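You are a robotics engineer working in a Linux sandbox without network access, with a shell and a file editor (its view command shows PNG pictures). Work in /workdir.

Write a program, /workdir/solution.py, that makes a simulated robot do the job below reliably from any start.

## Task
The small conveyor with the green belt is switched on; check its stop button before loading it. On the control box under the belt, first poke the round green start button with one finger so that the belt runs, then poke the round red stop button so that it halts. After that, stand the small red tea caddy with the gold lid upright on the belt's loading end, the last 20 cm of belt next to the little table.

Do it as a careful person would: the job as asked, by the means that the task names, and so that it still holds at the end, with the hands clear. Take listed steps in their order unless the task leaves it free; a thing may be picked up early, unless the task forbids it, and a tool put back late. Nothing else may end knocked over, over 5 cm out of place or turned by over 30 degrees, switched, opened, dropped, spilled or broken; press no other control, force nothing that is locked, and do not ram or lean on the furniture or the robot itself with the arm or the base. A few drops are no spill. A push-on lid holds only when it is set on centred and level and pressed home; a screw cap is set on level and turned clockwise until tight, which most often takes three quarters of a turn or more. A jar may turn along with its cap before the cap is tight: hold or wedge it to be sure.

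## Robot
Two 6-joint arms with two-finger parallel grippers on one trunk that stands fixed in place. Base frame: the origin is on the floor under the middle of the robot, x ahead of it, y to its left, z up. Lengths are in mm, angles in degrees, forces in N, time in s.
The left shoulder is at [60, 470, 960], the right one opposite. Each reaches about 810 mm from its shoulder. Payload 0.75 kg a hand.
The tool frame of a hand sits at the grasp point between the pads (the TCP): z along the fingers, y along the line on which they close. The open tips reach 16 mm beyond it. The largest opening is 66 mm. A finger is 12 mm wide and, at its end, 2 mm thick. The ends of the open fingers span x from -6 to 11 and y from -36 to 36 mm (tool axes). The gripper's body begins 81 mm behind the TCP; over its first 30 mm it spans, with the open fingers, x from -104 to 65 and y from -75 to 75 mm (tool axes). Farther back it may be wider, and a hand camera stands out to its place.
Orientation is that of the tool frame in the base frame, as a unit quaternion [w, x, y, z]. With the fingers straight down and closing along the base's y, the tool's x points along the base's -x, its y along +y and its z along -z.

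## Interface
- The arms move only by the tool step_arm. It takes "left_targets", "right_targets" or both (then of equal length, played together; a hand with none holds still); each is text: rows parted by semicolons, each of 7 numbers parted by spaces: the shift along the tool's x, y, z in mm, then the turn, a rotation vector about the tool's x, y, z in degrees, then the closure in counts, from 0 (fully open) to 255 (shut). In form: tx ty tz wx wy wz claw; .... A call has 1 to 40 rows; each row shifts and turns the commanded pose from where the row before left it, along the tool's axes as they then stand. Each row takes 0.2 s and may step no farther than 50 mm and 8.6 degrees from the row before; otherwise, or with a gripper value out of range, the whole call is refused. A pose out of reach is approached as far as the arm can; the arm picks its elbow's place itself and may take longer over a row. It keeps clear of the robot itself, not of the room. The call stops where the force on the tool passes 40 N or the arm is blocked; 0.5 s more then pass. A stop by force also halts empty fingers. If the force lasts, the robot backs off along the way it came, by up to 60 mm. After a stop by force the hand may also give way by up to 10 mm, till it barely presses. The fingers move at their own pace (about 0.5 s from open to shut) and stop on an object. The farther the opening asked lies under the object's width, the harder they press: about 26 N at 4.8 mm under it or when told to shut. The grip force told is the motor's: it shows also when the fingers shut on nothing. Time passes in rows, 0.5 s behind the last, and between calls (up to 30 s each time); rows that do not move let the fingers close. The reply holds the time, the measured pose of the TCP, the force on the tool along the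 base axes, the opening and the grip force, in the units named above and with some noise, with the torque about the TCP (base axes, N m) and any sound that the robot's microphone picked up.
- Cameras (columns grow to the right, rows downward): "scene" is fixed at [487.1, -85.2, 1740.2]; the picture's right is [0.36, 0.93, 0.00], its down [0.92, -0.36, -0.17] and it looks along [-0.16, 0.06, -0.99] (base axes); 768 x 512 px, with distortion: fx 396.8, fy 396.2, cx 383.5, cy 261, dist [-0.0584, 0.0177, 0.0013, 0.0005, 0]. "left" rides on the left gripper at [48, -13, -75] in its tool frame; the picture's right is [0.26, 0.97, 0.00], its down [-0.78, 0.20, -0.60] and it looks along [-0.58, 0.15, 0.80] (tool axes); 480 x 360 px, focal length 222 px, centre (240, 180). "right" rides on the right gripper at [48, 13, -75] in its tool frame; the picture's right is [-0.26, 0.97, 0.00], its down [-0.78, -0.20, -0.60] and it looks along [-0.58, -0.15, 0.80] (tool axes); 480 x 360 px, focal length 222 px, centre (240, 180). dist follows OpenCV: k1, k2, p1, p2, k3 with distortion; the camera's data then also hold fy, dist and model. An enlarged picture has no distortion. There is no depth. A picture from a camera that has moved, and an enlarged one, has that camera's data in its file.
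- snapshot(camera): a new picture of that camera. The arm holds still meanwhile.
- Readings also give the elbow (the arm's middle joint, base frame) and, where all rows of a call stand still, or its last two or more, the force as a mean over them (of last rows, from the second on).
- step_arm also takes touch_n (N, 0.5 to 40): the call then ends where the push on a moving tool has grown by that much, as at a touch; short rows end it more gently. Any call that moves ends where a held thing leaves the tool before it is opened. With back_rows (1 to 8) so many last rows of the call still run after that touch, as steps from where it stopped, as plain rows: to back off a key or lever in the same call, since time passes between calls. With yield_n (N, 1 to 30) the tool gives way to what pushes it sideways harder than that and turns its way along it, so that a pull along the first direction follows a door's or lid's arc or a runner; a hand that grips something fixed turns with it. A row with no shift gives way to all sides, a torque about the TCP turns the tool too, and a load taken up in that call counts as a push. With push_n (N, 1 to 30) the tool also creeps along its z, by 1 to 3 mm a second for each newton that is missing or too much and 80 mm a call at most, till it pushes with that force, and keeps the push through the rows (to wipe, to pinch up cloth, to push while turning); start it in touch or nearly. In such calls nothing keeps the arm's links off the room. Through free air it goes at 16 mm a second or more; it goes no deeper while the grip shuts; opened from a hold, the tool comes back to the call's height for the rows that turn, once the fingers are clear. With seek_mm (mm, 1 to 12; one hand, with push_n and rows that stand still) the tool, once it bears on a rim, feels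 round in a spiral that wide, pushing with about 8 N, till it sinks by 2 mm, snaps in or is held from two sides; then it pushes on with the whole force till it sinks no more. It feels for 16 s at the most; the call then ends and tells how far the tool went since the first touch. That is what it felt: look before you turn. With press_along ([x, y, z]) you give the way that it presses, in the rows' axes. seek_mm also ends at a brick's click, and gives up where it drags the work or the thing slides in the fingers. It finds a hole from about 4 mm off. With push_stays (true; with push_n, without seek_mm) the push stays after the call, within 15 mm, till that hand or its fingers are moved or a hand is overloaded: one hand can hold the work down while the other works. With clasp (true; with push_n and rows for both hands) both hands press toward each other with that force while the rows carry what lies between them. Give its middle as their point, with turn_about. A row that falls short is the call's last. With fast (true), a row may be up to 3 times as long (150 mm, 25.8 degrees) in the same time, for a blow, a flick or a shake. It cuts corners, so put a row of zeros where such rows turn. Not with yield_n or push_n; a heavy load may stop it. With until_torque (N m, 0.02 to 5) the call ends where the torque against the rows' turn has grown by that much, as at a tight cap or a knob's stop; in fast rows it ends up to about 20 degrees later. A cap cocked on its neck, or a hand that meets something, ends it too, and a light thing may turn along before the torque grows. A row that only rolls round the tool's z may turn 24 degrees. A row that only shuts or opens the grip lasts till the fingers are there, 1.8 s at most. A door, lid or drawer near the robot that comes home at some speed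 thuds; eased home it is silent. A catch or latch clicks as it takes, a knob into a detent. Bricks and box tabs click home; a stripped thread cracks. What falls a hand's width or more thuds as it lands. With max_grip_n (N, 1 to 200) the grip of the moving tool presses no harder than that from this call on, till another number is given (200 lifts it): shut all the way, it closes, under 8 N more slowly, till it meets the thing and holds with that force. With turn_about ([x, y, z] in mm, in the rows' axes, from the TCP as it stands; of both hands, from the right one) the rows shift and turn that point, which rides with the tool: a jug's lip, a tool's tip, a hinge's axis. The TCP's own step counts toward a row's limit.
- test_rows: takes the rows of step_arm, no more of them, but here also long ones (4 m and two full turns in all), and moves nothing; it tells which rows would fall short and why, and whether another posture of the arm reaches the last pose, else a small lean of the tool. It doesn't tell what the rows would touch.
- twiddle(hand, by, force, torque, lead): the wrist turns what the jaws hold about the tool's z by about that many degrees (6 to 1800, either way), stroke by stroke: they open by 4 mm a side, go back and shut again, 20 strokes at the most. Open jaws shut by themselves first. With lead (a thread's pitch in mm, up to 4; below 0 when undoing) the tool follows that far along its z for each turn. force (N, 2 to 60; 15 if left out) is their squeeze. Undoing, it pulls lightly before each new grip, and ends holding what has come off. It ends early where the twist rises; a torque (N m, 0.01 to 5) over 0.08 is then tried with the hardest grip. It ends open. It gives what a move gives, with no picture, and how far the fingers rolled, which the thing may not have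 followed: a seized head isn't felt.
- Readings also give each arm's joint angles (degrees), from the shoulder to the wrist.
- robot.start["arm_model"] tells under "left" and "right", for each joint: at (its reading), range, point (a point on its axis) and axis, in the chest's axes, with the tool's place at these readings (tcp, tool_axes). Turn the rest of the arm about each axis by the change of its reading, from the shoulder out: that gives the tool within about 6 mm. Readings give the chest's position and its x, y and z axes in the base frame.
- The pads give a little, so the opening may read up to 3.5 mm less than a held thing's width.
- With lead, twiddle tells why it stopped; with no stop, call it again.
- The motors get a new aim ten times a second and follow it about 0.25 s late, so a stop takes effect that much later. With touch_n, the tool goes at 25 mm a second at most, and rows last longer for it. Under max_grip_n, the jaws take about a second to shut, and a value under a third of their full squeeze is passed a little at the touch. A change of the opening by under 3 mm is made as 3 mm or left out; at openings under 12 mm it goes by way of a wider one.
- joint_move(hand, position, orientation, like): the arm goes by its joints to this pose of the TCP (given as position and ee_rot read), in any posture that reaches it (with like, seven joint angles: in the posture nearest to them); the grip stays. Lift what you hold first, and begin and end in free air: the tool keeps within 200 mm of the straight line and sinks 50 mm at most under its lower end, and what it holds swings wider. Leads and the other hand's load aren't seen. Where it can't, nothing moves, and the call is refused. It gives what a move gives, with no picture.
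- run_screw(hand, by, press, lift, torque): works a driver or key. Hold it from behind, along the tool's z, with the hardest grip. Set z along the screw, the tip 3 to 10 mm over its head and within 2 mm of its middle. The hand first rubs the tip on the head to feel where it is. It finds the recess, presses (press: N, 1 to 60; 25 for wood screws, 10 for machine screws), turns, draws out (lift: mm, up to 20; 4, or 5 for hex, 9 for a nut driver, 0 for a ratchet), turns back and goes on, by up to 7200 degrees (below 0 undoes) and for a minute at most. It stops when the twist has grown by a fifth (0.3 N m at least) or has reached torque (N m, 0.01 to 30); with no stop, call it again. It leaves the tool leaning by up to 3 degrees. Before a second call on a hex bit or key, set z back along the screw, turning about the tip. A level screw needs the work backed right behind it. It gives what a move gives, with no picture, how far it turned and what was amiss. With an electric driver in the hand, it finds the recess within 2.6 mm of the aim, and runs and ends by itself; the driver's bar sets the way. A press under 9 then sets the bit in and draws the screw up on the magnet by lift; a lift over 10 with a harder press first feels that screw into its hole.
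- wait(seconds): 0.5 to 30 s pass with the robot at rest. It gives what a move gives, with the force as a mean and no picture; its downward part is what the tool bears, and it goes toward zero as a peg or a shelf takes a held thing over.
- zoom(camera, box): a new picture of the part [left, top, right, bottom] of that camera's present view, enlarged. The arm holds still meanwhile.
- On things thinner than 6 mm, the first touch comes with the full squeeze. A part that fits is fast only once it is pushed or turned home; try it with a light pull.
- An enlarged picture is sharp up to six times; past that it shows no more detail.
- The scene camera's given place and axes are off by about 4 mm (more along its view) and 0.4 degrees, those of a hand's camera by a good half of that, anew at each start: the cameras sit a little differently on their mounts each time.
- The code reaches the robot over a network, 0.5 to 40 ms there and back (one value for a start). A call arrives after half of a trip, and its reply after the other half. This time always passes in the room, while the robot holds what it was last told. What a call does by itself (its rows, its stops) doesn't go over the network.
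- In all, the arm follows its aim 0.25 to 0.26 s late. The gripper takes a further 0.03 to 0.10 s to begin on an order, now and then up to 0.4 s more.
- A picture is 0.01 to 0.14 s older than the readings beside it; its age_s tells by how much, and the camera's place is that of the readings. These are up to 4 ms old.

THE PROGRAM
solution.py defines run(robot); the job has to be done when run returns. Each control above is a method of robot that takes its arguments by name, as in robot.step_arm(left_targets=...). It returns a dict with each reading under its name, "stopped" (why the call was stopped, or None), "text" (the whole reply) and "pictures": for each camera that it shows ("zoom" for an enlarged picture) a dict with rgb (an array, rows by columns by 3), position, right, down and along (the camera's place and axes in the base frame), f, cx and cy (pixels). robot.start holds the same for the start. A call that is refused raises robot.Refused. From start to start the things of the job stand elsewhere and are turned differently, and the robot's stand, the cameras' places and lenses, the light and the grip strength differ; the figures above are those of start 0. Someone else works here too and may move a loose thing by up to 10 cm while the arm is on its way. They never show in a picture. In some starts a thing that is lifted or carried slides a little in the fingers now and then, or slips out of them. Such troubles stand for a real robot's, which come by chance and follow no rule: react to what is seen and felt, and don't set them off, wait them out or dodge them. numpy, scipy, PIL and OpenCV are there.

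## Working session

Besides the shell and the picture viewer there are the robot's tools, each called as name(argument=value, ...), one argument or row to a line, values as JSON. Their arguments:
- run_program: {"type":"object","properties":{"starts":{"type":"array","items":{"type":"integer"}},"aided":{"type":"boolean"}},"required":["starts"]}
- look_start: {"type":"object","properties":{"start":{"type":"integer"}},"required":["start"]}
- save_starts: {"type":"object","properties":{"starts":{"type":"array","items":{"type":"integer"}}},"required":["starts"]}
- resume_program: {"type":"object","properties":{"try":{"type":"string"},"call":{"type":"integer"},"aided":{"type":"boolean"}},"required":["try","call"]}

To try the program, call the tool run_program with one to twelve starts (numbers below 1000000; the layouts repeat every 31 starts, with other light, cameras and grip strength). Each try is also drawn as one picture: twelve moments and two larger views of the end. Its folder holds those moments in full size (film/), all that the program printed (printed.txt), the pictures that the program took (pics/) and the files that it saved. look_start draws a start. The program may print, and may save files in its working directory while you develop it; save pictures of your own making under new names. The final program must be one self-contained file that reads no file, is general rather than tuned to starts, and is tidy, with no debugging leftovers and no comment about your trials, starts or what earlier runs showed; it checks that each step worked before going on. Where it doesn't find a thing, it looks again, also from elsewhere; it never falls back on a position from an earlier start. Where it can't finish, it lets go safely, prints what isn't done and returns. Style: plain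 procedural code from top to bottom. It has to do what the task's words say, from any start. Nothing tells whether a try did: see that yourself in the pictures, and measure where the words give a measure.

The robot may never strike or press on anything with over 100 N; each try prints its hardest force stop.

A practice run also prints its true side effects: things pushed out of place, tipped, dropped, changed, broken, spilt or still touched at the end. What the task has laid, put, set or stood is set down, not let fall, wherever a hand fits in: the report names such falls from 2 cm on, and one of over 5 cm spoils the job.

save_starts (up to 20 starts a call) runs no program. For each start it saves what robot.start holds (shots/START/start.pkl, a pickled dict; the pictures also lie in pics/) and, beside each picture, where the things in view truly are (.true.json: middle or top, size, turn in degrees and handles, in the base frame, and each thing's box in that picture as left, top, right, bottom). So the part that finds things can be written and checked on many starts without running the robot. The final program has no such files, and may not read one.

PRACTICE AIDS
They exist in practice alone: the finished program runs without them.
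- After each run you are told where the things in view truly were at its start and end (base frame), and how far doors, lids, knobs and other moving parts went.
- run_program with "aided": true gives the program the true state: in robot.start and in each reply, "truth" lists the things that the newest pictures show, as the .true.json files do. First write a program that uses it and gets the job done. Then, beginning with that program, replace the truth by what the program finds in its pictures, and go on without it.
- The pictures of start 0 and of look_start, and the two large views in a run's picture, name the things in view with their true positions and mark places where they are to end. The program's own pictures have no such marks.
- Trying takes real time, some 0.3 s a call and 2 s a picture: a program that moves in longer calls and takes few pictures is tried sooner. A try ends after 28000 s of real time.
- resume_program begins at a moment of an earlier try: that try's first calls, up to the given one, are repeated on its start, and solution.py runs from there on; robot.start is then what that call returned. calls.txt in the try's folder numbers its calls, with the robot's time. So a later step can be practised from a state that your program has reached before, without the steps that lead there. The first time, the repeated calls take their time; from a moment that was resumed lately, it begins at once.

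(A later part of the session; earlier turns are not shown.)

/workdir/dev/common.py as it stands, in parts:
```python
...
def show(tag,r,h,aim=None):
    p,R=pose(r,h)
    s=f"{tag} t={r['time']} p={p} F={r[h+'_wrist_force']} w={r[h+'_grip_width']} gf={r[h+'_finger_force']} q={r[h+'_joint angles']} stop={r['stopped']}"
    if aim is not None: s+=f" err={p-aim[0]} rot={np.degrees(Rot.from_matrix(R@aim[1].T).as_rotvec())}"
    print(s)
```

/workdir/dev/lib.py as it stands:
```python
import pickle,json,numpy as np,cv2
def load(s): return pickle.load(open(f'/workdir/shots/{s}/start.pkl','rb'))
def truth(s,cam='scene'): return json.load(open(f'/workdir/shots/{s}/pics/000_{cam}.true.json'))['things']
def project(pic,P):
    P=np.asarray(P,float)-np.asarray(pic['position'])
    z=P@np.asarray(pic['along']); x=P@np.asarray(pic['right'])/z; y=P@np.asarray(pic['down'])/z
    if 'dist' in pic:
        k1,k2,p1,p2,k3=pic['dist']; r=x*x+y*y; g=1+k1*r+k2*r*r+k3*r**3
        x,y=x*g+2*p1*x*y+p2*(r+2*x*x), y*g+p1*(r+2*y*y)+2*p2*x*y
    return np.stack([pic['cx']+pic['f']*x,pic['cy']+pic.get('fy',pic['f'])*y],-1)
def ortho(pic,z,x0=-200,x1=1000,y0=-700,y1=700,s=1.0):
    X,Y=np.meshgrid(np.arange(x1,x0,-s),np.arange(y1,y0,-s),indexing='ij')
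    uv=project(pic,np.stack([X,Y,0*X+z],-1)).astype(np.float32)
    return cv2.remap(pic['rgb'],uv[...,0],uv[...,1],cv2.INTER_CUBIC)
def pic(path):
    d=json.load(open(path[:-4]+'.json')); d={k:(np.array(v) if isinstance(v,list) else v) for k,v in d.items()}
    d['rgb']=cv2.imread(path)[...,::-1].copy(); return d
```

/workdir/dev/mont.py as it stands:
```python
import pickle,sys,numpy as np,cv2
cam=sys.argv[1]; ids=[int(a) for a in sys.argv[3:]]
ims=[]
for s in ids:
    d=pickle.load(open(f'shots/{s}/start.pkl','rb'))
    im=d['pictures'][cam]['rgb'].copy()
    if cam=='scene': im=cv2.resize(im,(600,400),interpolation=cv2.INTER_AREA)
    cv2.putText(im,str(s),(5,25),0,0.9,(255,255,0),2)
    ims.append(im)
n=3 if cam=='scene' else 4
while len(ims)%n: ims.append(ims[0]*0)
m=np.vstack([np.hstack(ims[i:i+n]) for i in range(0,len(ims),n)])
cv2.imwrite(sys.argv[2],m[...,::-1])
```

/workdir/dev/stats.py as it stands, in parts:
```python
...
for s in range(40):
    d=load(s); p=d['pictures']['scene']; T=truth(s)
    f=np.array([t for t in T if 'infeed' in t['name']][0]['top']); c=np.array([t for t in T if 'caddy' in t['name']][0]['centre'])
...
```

View /workdir/dev/s.png

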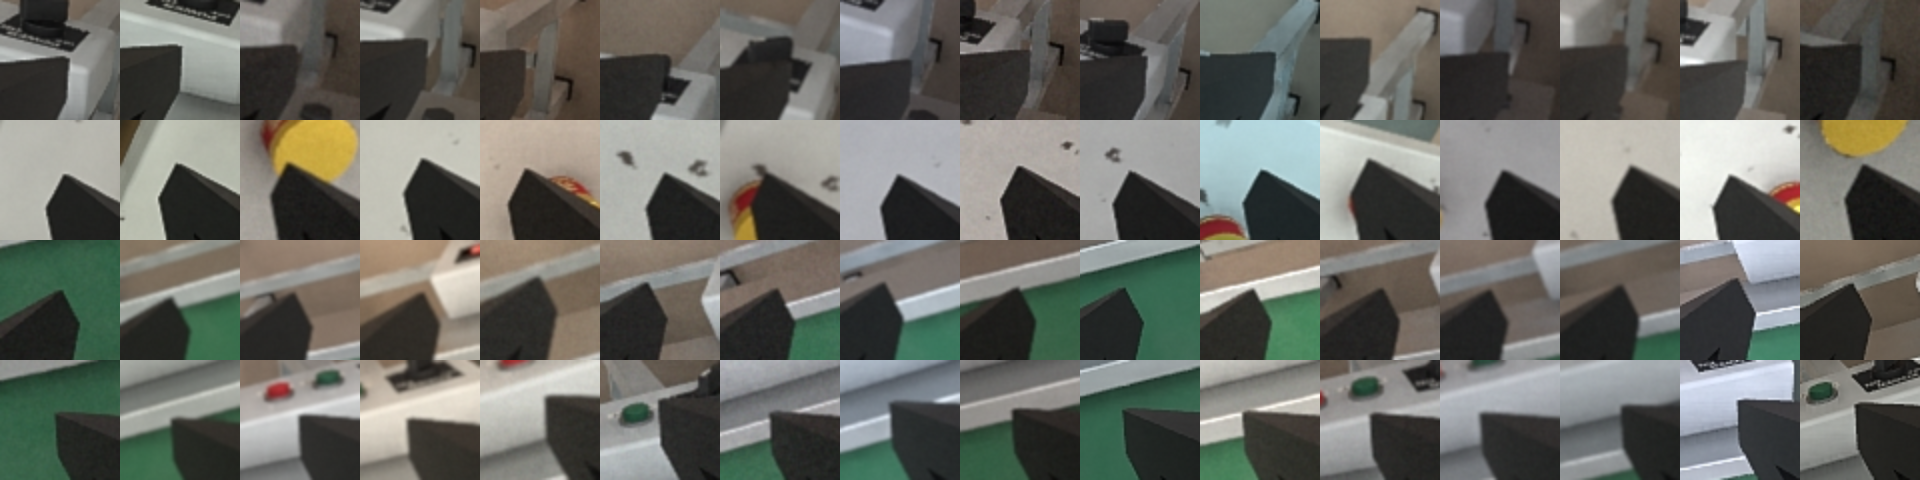

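```bash
cd /workdir; cat > dev/src.py <<'E'
"""Check a conveyor's start and stop buttons, then stand the red tea caddy on its loading end.

The fixed camera gives the lie of the belt, the table and the caddies. The arms' readings are
too coarse to poke or grasp by, so each hand closes in by what its own camera sees.
Lengths are in mm, angles in degrees, forces in N.
"""
import cv2
import numpy as np
from scipy.optimize import least_squares
from scipy.spatial.transform import Rotation
np.set_printoptions(precision=1, suppress=True, linewidth=200)  #D

# The robot.
UP = np.array([0.0, 0.0, 1.0])
SHOULDER = {"left": np.array([60.0, 470.0, 960.0]), "right": np.array([60.0, -470.0, 960.0])}
PARK = {"left": np.array([290.0, 520.0, 1030.0]), "right": np.array([290.0, -500.0, 1030.0])}
WRIST_REACH = 572.0                           # shoulder to wrist, with some bend left in the elbow
HAND_LENGTH = 200.0                           # wrist to TCP
FINGERTIP = np.array([-6.0, -34.0, 16.0])     # leading corner of the finger that pokes (tool axes)
HAND_OUTLINE = np.array([[0, y * side, z] for side in (-1, 1) for y, z in
                         ((36, 16), (46, 0), (56, -18), (67, -36), (75, -81))] + [[65, 0, -81]], float)
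OPEN, SHUT = 0, 255

# The things' sizes.
BENCH_HEIGHT = 800.0                          # for rough places only; eye and touch find the rest
CADDY_RADIUS, CADDY_HEIGHT, LID_HEIGHT = 24.0, 36.0, 10.0
GRIP_DEPTH = 13.0                             # the TCP goes this far under the top of the lid
BUTTON_RADIUS = {"green": 11.4, "red": 12.1}
BUTTON_HEIGHT = 7.0
LOADING_LENGTH = 200.0

# The plan view that is made of the fixed camera's picture: rows run along x, columns along y.
MAP_ORIGIN = np.array([150.0, -800.0])
MAP_SHAPE = (420, 800)
CELL = 2.0


# ---------------------------------------------------------------- geometry

def unit(vector):
    return vector / np.linalg.norm(vector)


def heading(vector):
    return np.degrees(np.arctan2(vector[1], vector[0]))


def attitude(yaw, pitch):
    """Tool axes for fingers that point along yaw, pitch below level, and close level."""
    return Rotation.from_euler("ZY", [yaw, 90 + pitch], degrees=True).as_matrix()


def turned(degrees):
    return Rotation.from_euler("z", degrees, degrees=True).as_matrix()


def levelling(axis):
    """The smallest rotation that stands this axis upright."""
    return Rotation.align_vectors([UP], [axis])[0].as_matrix()


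def project(picture, points):
    """The pixels at which these points show."""
    offset = np.asarray(points, float) - picture["position"]
    depth = np.maximum(offset @ picture["along"], 1.0)
    x, y = offset @ picture["right"] / depth, offset @ picture["down"] / depth
    if "dist" in picture:
        k1, k2, p1, p2, k3 = picture["dist"]
        r2 = x * x + y * y
        gain = 1 + k1 * r2 + k2 * r2 ** 2 + k3 * r2 ** 3
        x, y = (x * gain + 2 * p1 * x * y + p2 * (r2 + 2 * x * x),
                y * gain + 2 * p2 * x * y + p1 * (r2 + 2 * y * y))
    return np.stack([picture["cx"] + picture["f"] * x,
                     picture["cy"] + picture.get("fy", picture["f"]) * y], -1)


def rays(picture, pixels):
    """The unit directions in which a hand camera sees these pixels."""
    x, y = (pixels[:, :1] - picture["cx"]) / picture["f"], (pixels[:, 1:] - picture["cy"]) / picture["f"]
    directions = picture["along"] + x * picture["right"] + y * picture["down"]
    return directions / np.linalg.norm(directions, axis=1, keepdims=True)


def circle(count):
    angles = np.linspace(0, 2 * np.pi, count, endpoint=False)
    return np.stack([np.cos(angles), np.sin(angles)], -1)


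def rims(top, axis, radius, height):
    """Points on both rims of a cylinder."""
    first = unit(np.cross(axis, np.eye(3)[np.argmin(np.abs(axis))]))
    rim = top + radius * circle(72) @ np.array([first, np.cross(axis, first)])
    return np.vstack([rim, rim - height * axis])


# ---------------------------------------------------------------- pictures

def balanced(rgb):
    """The picture, lightly smoothed, with its pale parts made grey."""
    image = cv2.GaussianBlur(rgb, (0, 0), 0.7).astype(np.float32) + 4
    lowest = image.min(-1)
    pale = image[(lowest >= np.percentile(lowest, 80)) & (image.max(-1) < 256)]
    if len(pale) < 200:
        return image
    white = np.median(pale, axis=0)
    return image * np.clip(white.mean() / white, 0.8, 1.25).astype(np.float32)


def colour_masks(image):
    r, g, b = np.moveaxis(image, -1, 0)
    return {"red": (r > 1.9 * g) & (r > 1.7 * b) & (r > 45),
            "green": (g > 1.4 * r) & (g > 1.1 * b) & (g > 28),
            "blue": (b > 1.5 * r) & (b > 1.2 * g),
            "gold": (g > 1.55 * b) & (r > 0.92 * g) & (r < 1.5 * g) & (g > 60),
            "dark": (image.max(-1) < 0.35 * np.percentile(g, 90)) & (image.max(-1) < 1.45 * image.min(-1))}


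def morph(mask, operation, radius):
    disc = cv2.getStructuringElement(cv2.MORPH_ELLIPSE, (2 * int(radius) + 1,) * 2)
    return cv2.morphologyEx(mask.astype(np.uint8), operation, disc) > 0


def outlines(mask, least_area):
    """The outlines of a mask's blobs, the largest first."""
    contours, _ = cv2.findContours(mask.astype(np.uint8), cv2.RETR_EXTERNAL, cv2.CHAIN_APPROX_NONE)
    contours = sorted((c for c in contours if cv2.contourArea(c) >= least_area), key=cv2.contourArea)
    return [c[:, 0].astype(np.float32) for c in reversed(contours)]


def hull_mask(shape, pixels):
    corners = cv2.convexHull(np.clip(np.round(pixels), -5000, 5000).astype(np.int32))
    return cv2.fillConvexPoly(np.zeros(shape, np.uint8), corners, 1) > 0


def solidity(outline):
    return cv2.contourArea(outline) / max(cv2.contourArea(cv2.convexHull(outline)), 1)


def hidden_parts(masks):
    """Where an outline may be cut off by a finger or by the picture's edge."""
    hidden = morph(morph(masks["dark"], cv2.MORPH_OPEN, 2), cv2.MORPH_DILATE, 4)
    hidden[:2] = hidden[-2:] = hidden[:, :2] = hidden[:, -2:] = True
    return hidden


def fit_cylinder(picture, outline, hidden, radius, height, axis):
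    """Place a cylinder of known size so that its silhouette matches the outline.

    Gives the middle of its top, its axis and the misfit; None if too little of it shows.
    """
    directions = circle(32).T
    extent = outline @ directions
    farthest = outline[extent.argmax(0)].astype(int)
    free = ~hidden[farthest[:, 1], farthest[:, 0]]
    if free.sum() < 14:
        return None
    sight = rays(picture, outline)
    middle = unit(sight.mean(0))
    distance = np.hypot(radius, height / 3) / np.arccos((sight @ middle).min())

    def misfit(guess):
        model = project(picture, rims(guess[:3], unit(axis + guess[3:]), radius, height)) @ directions
        gaps = (model.max(0) - extent.max(0) - 0.5)[free] * distance / picture["f"]
        return np.concatenate([gaps, 2 * guess[3:]])

    guess = np.concatenate([picture["position"] + distance * middle + axis * height / 2, np.zeros(3)])
    fit = least_squares(misfit, guess, loss="soft_l1", f_scale=0.4, x_scale=[1, 1, 1, 0.02, 0.02, 0.02],
                        max_nfev=40)
    return fit.x[:3], unit(axis + fit.x[3:]), np.abs(fit.fun[:-3]).mean()


def buttons_in(picture, facing):
    """The round red and green things in a hand camera's picture, placed as if they were buttons."""
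    masks = colour_masks(balanced(picture["rgb"]))
    hidden = hidden_parts(masks)
    found = {"green": [], "red": []}
    for colour in found:
        for outline in outlines(masks[colour], 90)[:12]:
            if solidity(outline) < 0.9:
                continue
            fit = fit_cylinder(picture, outline, hidden, BUTTON_RADIUS[colour], BUTTON_HEIGHT, facing)
            if fit and fit[2] < 0.55 and fit[1] @ facing > 0.9:
                found[colour].append(fit[0])
    return found


def lamp_in(picture, buttons, facing):
    """Whether the RUN lamp beside the buttons is lit; None if it doesn't show."""
    image = balanced(picture["rgb"])
    r, g, b = np.moveaxis(image, -1, 0)
    middle = (buttons["green"] + buttons["red"]) / 2
    glowing = picture["rgb"][..., 1] > 235
    unlit = (g > 1.3 * r) & (g > 1.2 * b)
    for lit, mask in ((True, glowing), (False, unlit)):
        for outline in outlines(mask, 30):
            sight = rays(picture, outline)
            points = picture["position"] + sight * ((middle - picture["position"]) @ facing / (sight @ facing))[:, None]
            centre = points.mean(0)
            radii = np.linalg.norm(points - centre, axis=1)
            if not (3.5 < radii.mean() < 10.5 and radii.std() < 0.25 * radii.mean() and solidity(outline) > 0.85
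                    and 60 < np.linalg.norm(centre - middle) < 180 and abs(centre[2] - middle[2]) < 50):
                continue
            spot = hull_mask(g.shape, outline)
            halo = morph(spot, cv2.MORPH_DILATE, 3) & ~spot
            if not lit or np.mean(g[halo]) > 1.08 * np.mean(r[halo] + b[halo]) / 2:
                return lit
    return None


def caddies_in(picture, upright=UP):
    """The red caddies with a gold lid in a hand camera's picture: the lid's middle and the axis of each."""
    masks = colour_masks(balanced(picture["rgb"]))
    hidden = hidden_parts(masks)
    shape = hidden.shape
    found = []
    for blob in outlines(morph(masks["gold"], cv2.MORPH_OPEN, 2), 250)[:6]:
        trim = 0.15 * np.sqrt(cv2.contourArea(blob))
        filled = cv2.fillPoly(np.zeros(shape, np.uint8), [blob.astype(np.int32)], 1)
        lids = outlines(morph(filled, cv2.MORPH_OPEN, trim), 200)
        lid = lids and fit_cylinder(picture, lids[0], hidden, CADDY_RADIUS, LID_HEIGHT, upright)
        if not lid or lid[2] > 1.3:
            continue
        top, axis, _ = lid
        cap = hull_mask(shape, lids[0])
        wall = hull_mask(shape, project(picture, rims(top - 14 * axis, axis, CADDY_RADIUS, CADDY_HEIGHT - 14)))
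        wall &= ~cap & ~masks["dark"]
        red = (masks["red"] & wall).sum()
        if red < max(0.2 * wall.sum(), 15) or red < 2 * (masks["blue"] & wall).sum():
            continue
        room = hull_mask(shape, project(picture, rims(top - 12 * axis, axis, CADDY_RADIUS + 3, CADDY_HEIGHT - 4)))
        body = morph(cap | (room & (masks["red"] | masks["gold"])), cv2.MORPH_CLOSE, 3)
        whole = fit_cylinder(picture, outlines(body, 1)[0], hidden, CADDY_RADIUS, CADDY_HEIGHT, axis)
        if whole and whole[2] < 0.8:
            top, axis, _ = whole
        if VERBOSE: print("      lid", lid[0], lid[1] * 100, round(lid[2], 2), "whole", whole and (str(whole[0]), str(whole[1] * 100), round(float(whole[2]), 2)))  #D
        found.append((top, axis))
    return found


# ---------------------------------------------------------------- the view from above

def map_points(height):
    rows, columns = np.indices(MAP_SHAPE)
    return np.stack([MAP_ORIGIN[0] + CELL * rows, MAP_ORIGIN[1] + CELL * columns, np.full(MAP_SHAPE, height)], -1)


def map_values(grid, points):
    cells = np.clip(np.round((points[..., :2] - MAP_ORIGIN) / CELL).astype(int), 0, np.array(MAP_SHAPE) - 1)
    return grid[cells[..., 0], cells[..., 1]]


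def from_map(pixel, height):
    return np.array([*(MAP_ORIGIN + CELL * np.array(pixel[::-1])), height])


def plan_view(picture, image, height):
    """The picture laid out on a level plane; black where the camera doesn't see."""
    pixels = project(picture, map_points(height)).astype(np.float32)
    return cv2.remap(image, pixels[..., 0], pixels[..., 1], cv2.INTER_LINEAR)


def distance_to(mask):
    return CELL * cv2.distanceTransform((~mask).astype(np.uint8), cv2.DIST_L2, 5)


def find_belt(plan):
    """The belt's loading end, which is the one with a pale table top beyond it, and that top's colour."""
    blobs = outlines(morph(colour_masks(plan)["green"], cv2.MORPH_OPEN, 8), 40000 / CELL ** 2)
    if not blobs:
        return None
    corners = np.array([from_map(c, BENCH_HEIGHT) for c in cv2.boxPoints(cv2.minAreaRect(blobs[0]))])
    short, long = sorted((corners[1] - corners[0], corners[2] - corners[1]), key=np.linalg.norm)
    middle = corners.mean(0)
    across = unit(short) * np.sign(short @ middle)
    offsets = np.mgrid[90:220:5, -150:100:5].reshape(2, -1).T
    ends = []
    for way in (-1, 1):
        end, along = middle - way * long / 2, way * unit(long)
        patch = map_values(plan, end + offsets @ np.array([-along, across]))
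        patch = patch[(patch.max(-1) < 1.15 * patch.min(-1)) & (patch.min(-1) > 90)]
        ends.append((len(patch), end, along, patch))
    count, end, along, patch = max(ends, key=lambda entry: entry[0])
    if count < 80:
        return None
    return {"end": end, "along": along, "across": across, "width": np.linalg.norm(short),
            "table_colour": np.median(patch, axis=0)}


def find_table(plan, colour):
    """Masks of the table's top and of the things that stand on it."""
    ratio = np.log(np.maximum(cv2.blur(plan, (3, 3)), 1) / colour)
    bare = (np.ptp(ratio, axis=-1) < 0.085) & (ratio[..., 1] > -0.45)
    bare = morph(morph(bare, cv2.MORPH_OPEN, 2), cv2.MORPH_CLOSE, 7)
    blobs = outlines(morph(bare, cv2.MORPH_OPEN, 12), 15000 / CELL ** 2)
    near = [blob for blob in blobs if from_map(blob.min(0), 0)[0] < WRIST_REACH]
    if not near:
        return None, None
    table = hull_mask(MAP_SHAPE, near[0])
    coloured = plan.max(-1) > 1.5 * plan.min(-1)
    things = morph(coloured | (table & ~bare & plan.any(-1)), cv2.MORPH_OPEN, 2)
    return table, things & morph(table, cv2.MORPH_DILATE, 2) | morph(things, cv2.MORPH_OPEN, 8) & beyond(table)


def beyond(table):
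    """The strip behind the table's bare part, where things hide its top."""
    return np.maximum.accumulate(table, axis=0) & ~table


def find_lids(picture, image):
    """The gold lids at a caddy's height, with how red the wall under each looks; the reddest first."""
    height = BENCH_HEIGHT + CADDY_HEIGHT
    plan = plan_view(picture, image, height)
    masks = colour_masks(plan)
    lids = []
    for outline in outlines(morph(masks["gold"], cv2.MORPH_OPEN, 5), 1200 / CELL ** 2):
        centre, radius = cv2.minEnclosingCircle(outline)
        if abs(radius * CELL - CADDY_RADIUS) > 6 or cv2.contourArea(outline) < 0.7 * np.pi * radius ** 2:
            continue
        top = from_map(centre, height)
        foot = project(picture, rims(top - (CADDY_HEIGHT - 6) * UP, UP, CADDY_RADIUS, 0))
        cap = hull_mask(image.shape[:2], project(picture, rims(top, UP, CADDY_RADIUS, LID_HEIGHT)))
        wall = image[hull_mask(image.shape[:2], foot) & ~cap]
        redness = float(np.mean(np.log(wall[:, 0] / wall[:, 1]))) if len(wall) > 5 else 0.2
        lids.append({"top": top, "redness": redness})
    return sorted(lids, key=lambda lid: -lid["redness"])


def read_scene(picture):
    image = balanced(picture["rgb"])
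    plan = plan_view(picture, image, BENCH_HEIGHT)
    belt = find_belt(plan)
    table, things = find_table(plan, belt["table_colour"]) if belt else (None, None)
    if table is None:
        return None
    return {"belt": belt, "table": table, "things": things, "lids": find_lids(picture, image)}
VERBOSE = True  #D
E
cat > dev/t_scene.py <<'E'
import sys,time; sys.path.insert(0,'/workdir/dev')
from lib import load,truth; from src import *
ims=[]
for s in range(40):
    p=load(s)['pictures']['scene']; t0=time.time(); S=read_scene(p); dt=time.time()-t0
    T=truth(s); f=np.array([t for t in T if 'infeed' in t['name']][0]['top']); c=np.array([t for t in T if 'caddy' in t['name']][0]['centre'])
    if S is None: print(s,'NONE'); continue
    b=S['belt']
    print(s,b['end']-f,round(heading(b['across']),1),round(b['width']),[(str((l['top']-c)[:2]),round(l['redness'],2)) for l in S['lids']],round(dt,2))
    im=np.clip(plan_view(p,balanced(p['rgb']),800),0,255).astype(np.uint8)
    for m,col in((S['table'],(0,255,255)),(S['things'],(255,0,255))):
        cv2.drawContours(im,cv2.findContours(m.astype(np.uint8),cv2.RETR_LIST,cv2.CHAIN_APPROX_NONE)[0],-1,col,2)
    im=cv2.resize(im[::-1,:299:-1][20:],None,fx=.48,fy=.48,interpolation=cv2.INTER_AREA); cv2.putText(im,str(s),(200,15),0,.5,(255,255,0)); ims.append(im)
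cv2.imwrite('dev/s.png',np.vstack([np.hstack(ims[i:i+8]) for i in range(0,40,8)])[...,::-1])
E
python3 dev/t_scene.py
```

```text
0 [ -3.5 141.8   0. ] 0.2 243 [('[-4.1 -4.8]', 0.11), ('[ 53. 204.]', -0.08)] 0.3
1 [  1.3 152.5   0. ] 0.2 245 [('[-1.7  6.5]', 0.14)] 0.24
2 [  0. 148.   0.] 0.0 244 [('[-2.5  3.2]', 0.09)] 0.24
3 [ 11.2 146.2   0. ] -0.2 243 [('[ 8.3 -1.6]', 0.12)] 0.24
4 [  1.7 148.1   0. ] 0.3 244 [('[0. 0.]', 0.04), ('[-32. 103.]', -0.05)] 0.24
5 [  3.4 144.9   0. ] -0.5 242 [('[0.2 1. ]', 0.21), ('[-15. 273.]', -0.01)] 0.26
6 [  5. 142.   0.] 0.0 242 [('[-3.5 -5.3]', 0.31), ('[156.6 193.9]', -0.02)] 0.25
7 [  5.2 143.6   0. ] 0.4 240 [('[-1. -5.]', 0.15), ('[-75. 122.]', -0.01)] 0.25
8 [ -1. 144.   0.] -0.0 242 [('[-1.8 -4.7]', 0.1)] 0.24
9 [  6. 146.   0.] 0.0 240 [('[ 6. -4.]', 0.16), ('[-32.  88.]', -0.01)] 0.25
10 [ -3. 152.   0.] 0.0 242 [('[-3.9  2. ]', 0.08)] 0.24
11 [  6.5 144.4   0. ] 0.2 242 [('[ 3.  -4.9]', 0.01)] 0.25
12 [ 12.  150.2   0. ] 0.4 245 [('[6.8 0.6]', 0.1)] 0.24
13 [  2. 152.   0.] 0.0 244 [('[-1.2  3.4]', 0.08)] 0.26
14 [  1.3 156.2   0. ] -0.4 242 [('[-0.3  4.8]', 0.17), ('[ 13. 128.]', -0.03)] 0.24
15 [ -8.8 142.2   0. ] 0.4 243 [('[-7.8 -4. ]', 0.15), ('[106.  207.3]', -0.01)] 0.25
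16 [ 17.8 146.5   0. ] -0.4 245 [('[10.6  1.7]', 0.23), ('[121. 178.]', -0.02)] 0.26
17 [ 15.6 144.3   0. ] 0.2 244 [('[ 9.6 -6.8]', 0.26)] 0.26
18 [  1. 148.   0.] 0.0 242 [('[-1.  1.]', 0.07), ('[64.5 74.5]', -0.01)] 0.26
19 [  1. 150.   0.] 0.0 242 [('[ 3.6 -3. ]', 0.19), ('[19.5 84.6]', -0.01)] 0.27
20 [  7. 144.   0.] -0.0 242 [('[ 4. -2.]', 0.19)] 0.26
21 [  4.5 144.3   0. ] -0.2 244 [('[52.8 83.6]', -0.02)] 0.26
22 [ -1. 148.   0.] 0.0 242 [('[-1.  -5.6]', 0.08), ('[10.6 79.8]', 0.07)] 0.25
23 [ -5. 136.   0.] 0.0 238 [('[ -3.7 -13.7]', 0.1)] 0.26
24 [  7.9 146.3   0. ] -0.3 245 [('[ 5.6 -1.8]', 0.2)] 0.25
25 [ -0. 138.   0.] -0.0 240 [('[-2.6 -8.9]', 0.36), ('[59.8 33.6]', -0.01)] 0.24
26 [ -3. 146.   0.] 0.0 242 [('[-5.7  2.7]', 0.19)] 0.25
27 [  2. 142.   0.] 0.2 241 [] 0.24
28 [ -2.9 140.1   0. ] 0.2 243 [('[-4. -7.]', 0.23), ('[74.  96.7]', -0.06)] 0.24
29 [  8. 142.   0.] 0.0 244 [('[ 5.  -1.7]', 0.35), ('[  4.2 115.6]', -0.02)] 0.24
30 [  5. 146.   0.] 0.0 242 [('[3.  0.4]', 0.09)] 0.24
31 [  8. 150.   0.] 0.0 244 [('[3.4 4.9]', 0.17)] 0.24
32 [ -8. 136.   0.] 0.0 244 [('[-6.  -8.5]', 0.11)] 0.25
33 [  5.3 142.8   0. ] -0.4 245 [('[-1.  1.]', 0.21), ('[150.6 181.6]', -0.01)] 0.25
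34 [  0.8 152.1   0. ] 0.2 242 [('[-3.8  6.7]', 0.38), ('[-128.  148.]', -0.02)] 0.26
35 [ -7.9 142.9   0. ] 0.5 242 [('[-8.9 -8. ]', 0.08), ('[-40.3  92.9]', 0.03)] 0.25
36 [  4.3 150.6   0. ] -0.4 245 [('[ 3.4 -0.1]', 0.06)] 0.26
37 [ -3. 136.   0.] 0.0 242 [('[-4.  -9.6]', 0.14), ('[156.1 191.6]', 0.01)] 0.26
38 [ 10. 152.   0.] 0.0 244 [('[0.2 7.3]', 0.41), ('[-74.4 135.6]', -0.04)] 0.25
39 [  0.3 136.3   0. ] 0.2 241 [('[ -1.  -13.2]', 0.1)] 0.27
```

View /workdir/dev/s.png

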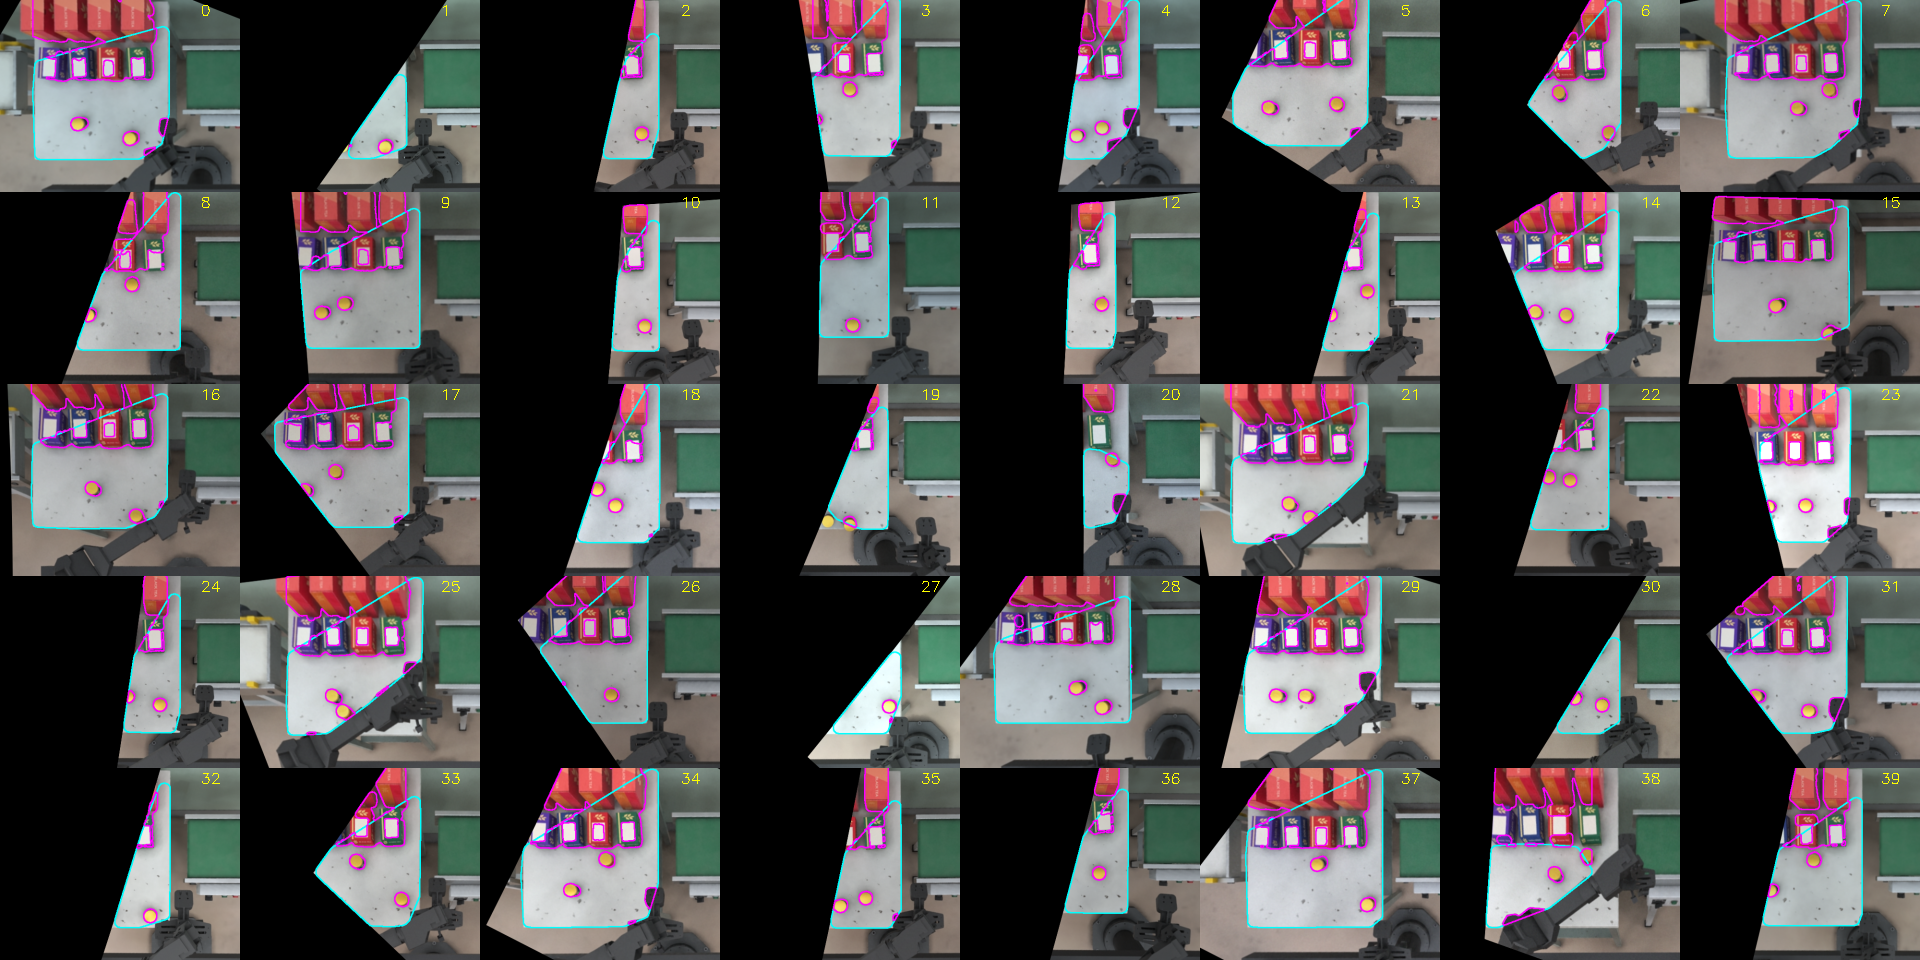

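save_starts(
  starts=[40,41,42,43,44,45,46,47,48,49,50,51,52,53,54,55,56,57,58,59],
)

```text
shots/40: start.pkl, pics/000_scene.true.json, pics/000_right.true.json, pics/000_left.true.json
shots/41: start.pkl, pics/000_scene.true.json, pics/000_right.true.json, pics/000_left.true.json
shots/42: start.pkl, pics/000_scene.true.json, pics/000_right.true.json, pics/000_left.true.json
shots/43: start.pkl, pics/000_scene.true.json, pics/000_right.true.json, pics/000_left.true.json
shots/44: start.pkl, pics/000_scene.true.json, pics/000_right.true.json, pics/000_left.true.json
shots/45: start.pkl, pics/000_scene.true.json, pics/000_right.true.json, pics/000_left.true.json
shots/46: start.pkl, pics/000_scene.true.json, pics/000_right.true.json, pics/000_left.true.json
shots/47: start.pkl, pics/000_scene.true.json, pics/000_right.true.json, pics/000_left.true.json
shots/48: start.pkl, pics/000_scene.true.json, pics/000_right.true.json, pics/000_left.true.json
shots/49: start.pkl, pics/000_scene.true.json, pics/000_right.true.json, pics/000_left.true.json
shots/50: start.pkl, pics/000_scene.true.json, pics/000_right.true.json, pics/000_left.true.json
shots/51: start.pkl, pics/000_scene.true.json, pics/000_right.true.json, pics/000_left.true.json
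shots/52: start.pkl, pics/000_scene.true.json, pics/000_right.true.json, pics/000_left.true.json
shots/53: start.pkl, pics/000_scene.true.json, pics/000_right.true.json, pics/000_left.true.json
shots/54: start.pkl, pics/000_scene.true.json, pics/000_right.true.json, pics/000_left.true.json
shots/55: start.pkl, pics/000_scene.true.json, pics/000_right.true.json, pics/000_left.true.json
shots/56: start.pkl, pics/000_scene.true.json, pics/000_right.true.json, pics/000_left.true.json
shots/57: start.pkl, pics/000_scene.true.json, pics/000_right.true.json, pics/000_left.true.json
shots/58: start.pkl, pics/000_scene.true.json, pics/000_right.true.json, pics/000_left.true.json
shots/59: start.pkl, pics/000_scene.true.json, pics/000_right.true.json, pics/000_left.true.json
```

save_starts(
  starts=[60,61,62,63,64,65,66,67,68,69,70,71,72,73,74,75,76,77,78,79],
)

```text
shots/60: start.pkl, pics/000_scene.true.json, pics/000_right.true.json, pics/000_left.true.json
shots/61: start.pkl, pics/000_scene.true.json, pics/000_right.true.json, pics/000_left.true.json
shots/62: start.pkl, pics/000_scene.true.json, pics/000_right.true.json, pics/000_left.true.json
shots/63: start.pkl, pics/000_scene.true.json, pics/000_right.true.json, pics/000_left.true.json
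shots/64: start.pkl, pics/000_scene.true.json, pics/000_right.true.json, pics/000_left.true.json
shots/65: start.pkl, pics/000_scene.true.json, pics/000_right.true.json, pics/000_left.true.json
shots/66: start.pkl, pics/000_scene.true.json, pics/000_right.true.json, pics/000_left.true.json
shots/67: start.pkl, pics/000_scene.true.json, pics/000_right.true.json, pics/000_left.true.json
shots/68: start.pkl, pics/000_scene.true.json, pics/000_right.true.json, pics/000_left.true.json
shots/69: start.pkl, pics/000_scene.true.json, pics/000_right.true.json, pics/000_left.true.json
shots/70: start.pkl, pics/000_scene.true.json, pics/000_right.true.json, pics/000_left.true.json
shots/71: start.pkl, pics/000_scene.true.json, pics/000_right.true.json, pics/000_left.true.json
shots/72: start.pkl, pics/000_scene.true.json, pics/000_right.true.json, pics/000_left.true.json
shots/73: start.pkl, pics/000_scene.true.json, pics/000_right.true.json, pics/000_left.true.json
shots/74: start.pkl, pics/000_scene.true.json, pics/000_right.true.json, pics/000_left.true.json
shots/75: start.pkl, pics/000_scene.true.json, pics/000_right.true.json, pics/000_left.true.json
shots/76: start.pkl, pics/000_scene.true.json, pics/000_right.true.json, pics/000_left.true.json
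shots/77: start.pkl, pics/000_scene.true.json, pics/000_right.true.json, pics/000_left.true.json
shots/78: start.pkl, pics/000_scene.true.json, pics/000_right.true.json, pics/000_left.true.json
shots/79: start.pkl, pics/000_scene.true.json, pics/000_right.true.json, pics/000_left.true.json
```

save_starts(
  starts=[80,81,82,83,84,85,86,87,88,89,90,91,92,93,94,95,96,97,98,99],
)

```text
shots/80: start.pkl, pics/000_scene.true.json, pics/000_right.true.json, pics/000_left.true.json
shots/81: start.pkl, pics/000_scene.true.json, pics/000_right.true.json, pics/000_left.true.json
shots/82: start.pkl, pics/000_scene.true.json, pics/000_right.true.json, pics/000_left.true.json
shots/83: start.pkl, pics/000_scene.true.json, pics/000_right.true.json, pics/000_left.true.json
shots/84: start.pkl, pics/000_scene.true.json, pics/000_right.true.json, pics/000_left.true.json
shots/85: start.pkl, pics/000_scene.true.json, pics/000_right.true.json, pics/000_left.true.json
shots/86: start.pkl, pics/000_scene.true.json, pics/000_right.true.json, pics/000_left.true.json
shots/87: start.pkl, pics/000_scene.true.json, pics/000_right.true.json, pics/000_left.true.json
shots/88: start.pkl, pics/000_scene.true.json, pics/000_right.true.json, pics/000_left.true.json
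shots/89: start.pkl, pics/000_scene.true.json, pics/000_right.true.json, pics/000_left.true.json
shots/90: start.pkl, pics/000_scene.true.json, pics/000_right.true.json, pics/000_left.true.json
shots/91: start.pkl, pics/000_scene.true.json, pics/000_right.true.json, pics/000_left.true.json
shots/92: start.pkl, pics/000_scene.true.json, pics/000_right.true.json, pics/000_left.true.json
shots/93: start.pkl, pics/000_scene.true.json, pics/000_right.true.json, pics/000_left.true.json
shots/94: start.pkl, pics/000_scene.true.json, pics/000_right.true.json, pics/000_left.true.json
shots/95: start.pkl, pics/000_scene.true.json, pics/000_right.true.json, pics/000_left.true.json
shots/96: start.pkl, pics/000_scene.true.json, pics/000_right.true.json, pics/000_left.true.json
shots/97: start.pkl, pics/000_scene.true.json, pics/000_right.true.json, pics/000_left.true.json
shots/98: start.pkl, pics/000_scene.true.json, pics/000_right.true.json, pics/000_left.true.json
shots/99: start.pkl, pics/000_scene.true.json, pics/000_right.true.json, pics/000_left.true.json
```

```bash
cd /workdir; python3 - <<'E'
import sys; sys.path.insert(0,'dev')
from lib import *
o=[]
for s in range(100):
    d=load(s)
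    for c in('scene','left','right'):
        im=d['pictures'][c]['rgb']; pale=im[im.min(-1)>=np.percentile(im.min(-1),85)]; w=np.median(pale,0)
        o.append((c,s,(im.max(-1)>=253).mean(),im.mean(),w[0]/w[2],w[1]/np.sqrt(w[0]*w[2])))
for c in('scene','left','right'):
    a=[x for x in o if x[0]==c]
    for k,n in((2,'clip'),(3,'mean'),(4,'r/b'),(5,'g')):
        b=sorted(a,key=lambda x:x[k]); print(c,n,[(x[1],round(float(x[k]),2)) for x in b[:3]+b[-4:]])
E
python3 dev/mont.py scene dev/m1.png 27 23 1
```

```text
scene clip [(7, 0.0), (9, 0.0), (11, 0.0), (79, 0.04), (47, 0.04), (23, 0.04), (87, 0.06)]
scene mean [(50, 74.32), (72, 83.53), (15, 87.59), (27, 128.72), (23, 129.71), (87, 133.34), (79, 138.51)]
scene r/b [(67, 0.9), (62, 0.9), (45, 0.91), (28, 1.16), (30, 1.17), (4, 1.2), (11, 1.32)]
scene g [(18, 0.98), (93, 0.98), (11, 0.99), (43, 1.04), (30, 1.04), (32, 1.04), (34, 1.04)]
left clip [(2, 0.0), (6, 0.0), (9, 0.0), (78, 0.02), (82, 0.02), (23, 0.04), (14, 0.04)]
left mean [(24, 63.83), (89, 68.82), (15, 79.88), (41, 127.37), (78, 128.2), (23, 136.62), (14, 139.23)]
left r/b [(10, 0.82), (67, 0.88), (26, 0.89), (69, 1.2), (72, 1.24), (63, 1.26), (81, 1.27)]
left g [(12, 0.99), (7, 0.99), (69, 0.99), (1, 1.05), (59, 1.05), (51, 1.05), (10, 1.08)]
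right clip [(0, 0.0), (1, 0.0), (4, 0.0), (87, 0.03), (43, 0.03), (27, 0.05), (41, 0.21)]
right mean [(80, 76.18), (90, 78.1), (0, 85.31), (64, 135.58), (87, 137.19), (27, 138.03), (41, 145.73)]
right r/b [(18, 0.86), (7, 0.93), (14, 0.93), (73, 1.23), (17, 1.23), (84, 1.24), (50, 1.33)]
right g [(79, 0.96), (12, 0.97), (50, 0.97), (36, 1.03), (43, 1.03), (44, 1.03), (62, 1.04)]
```

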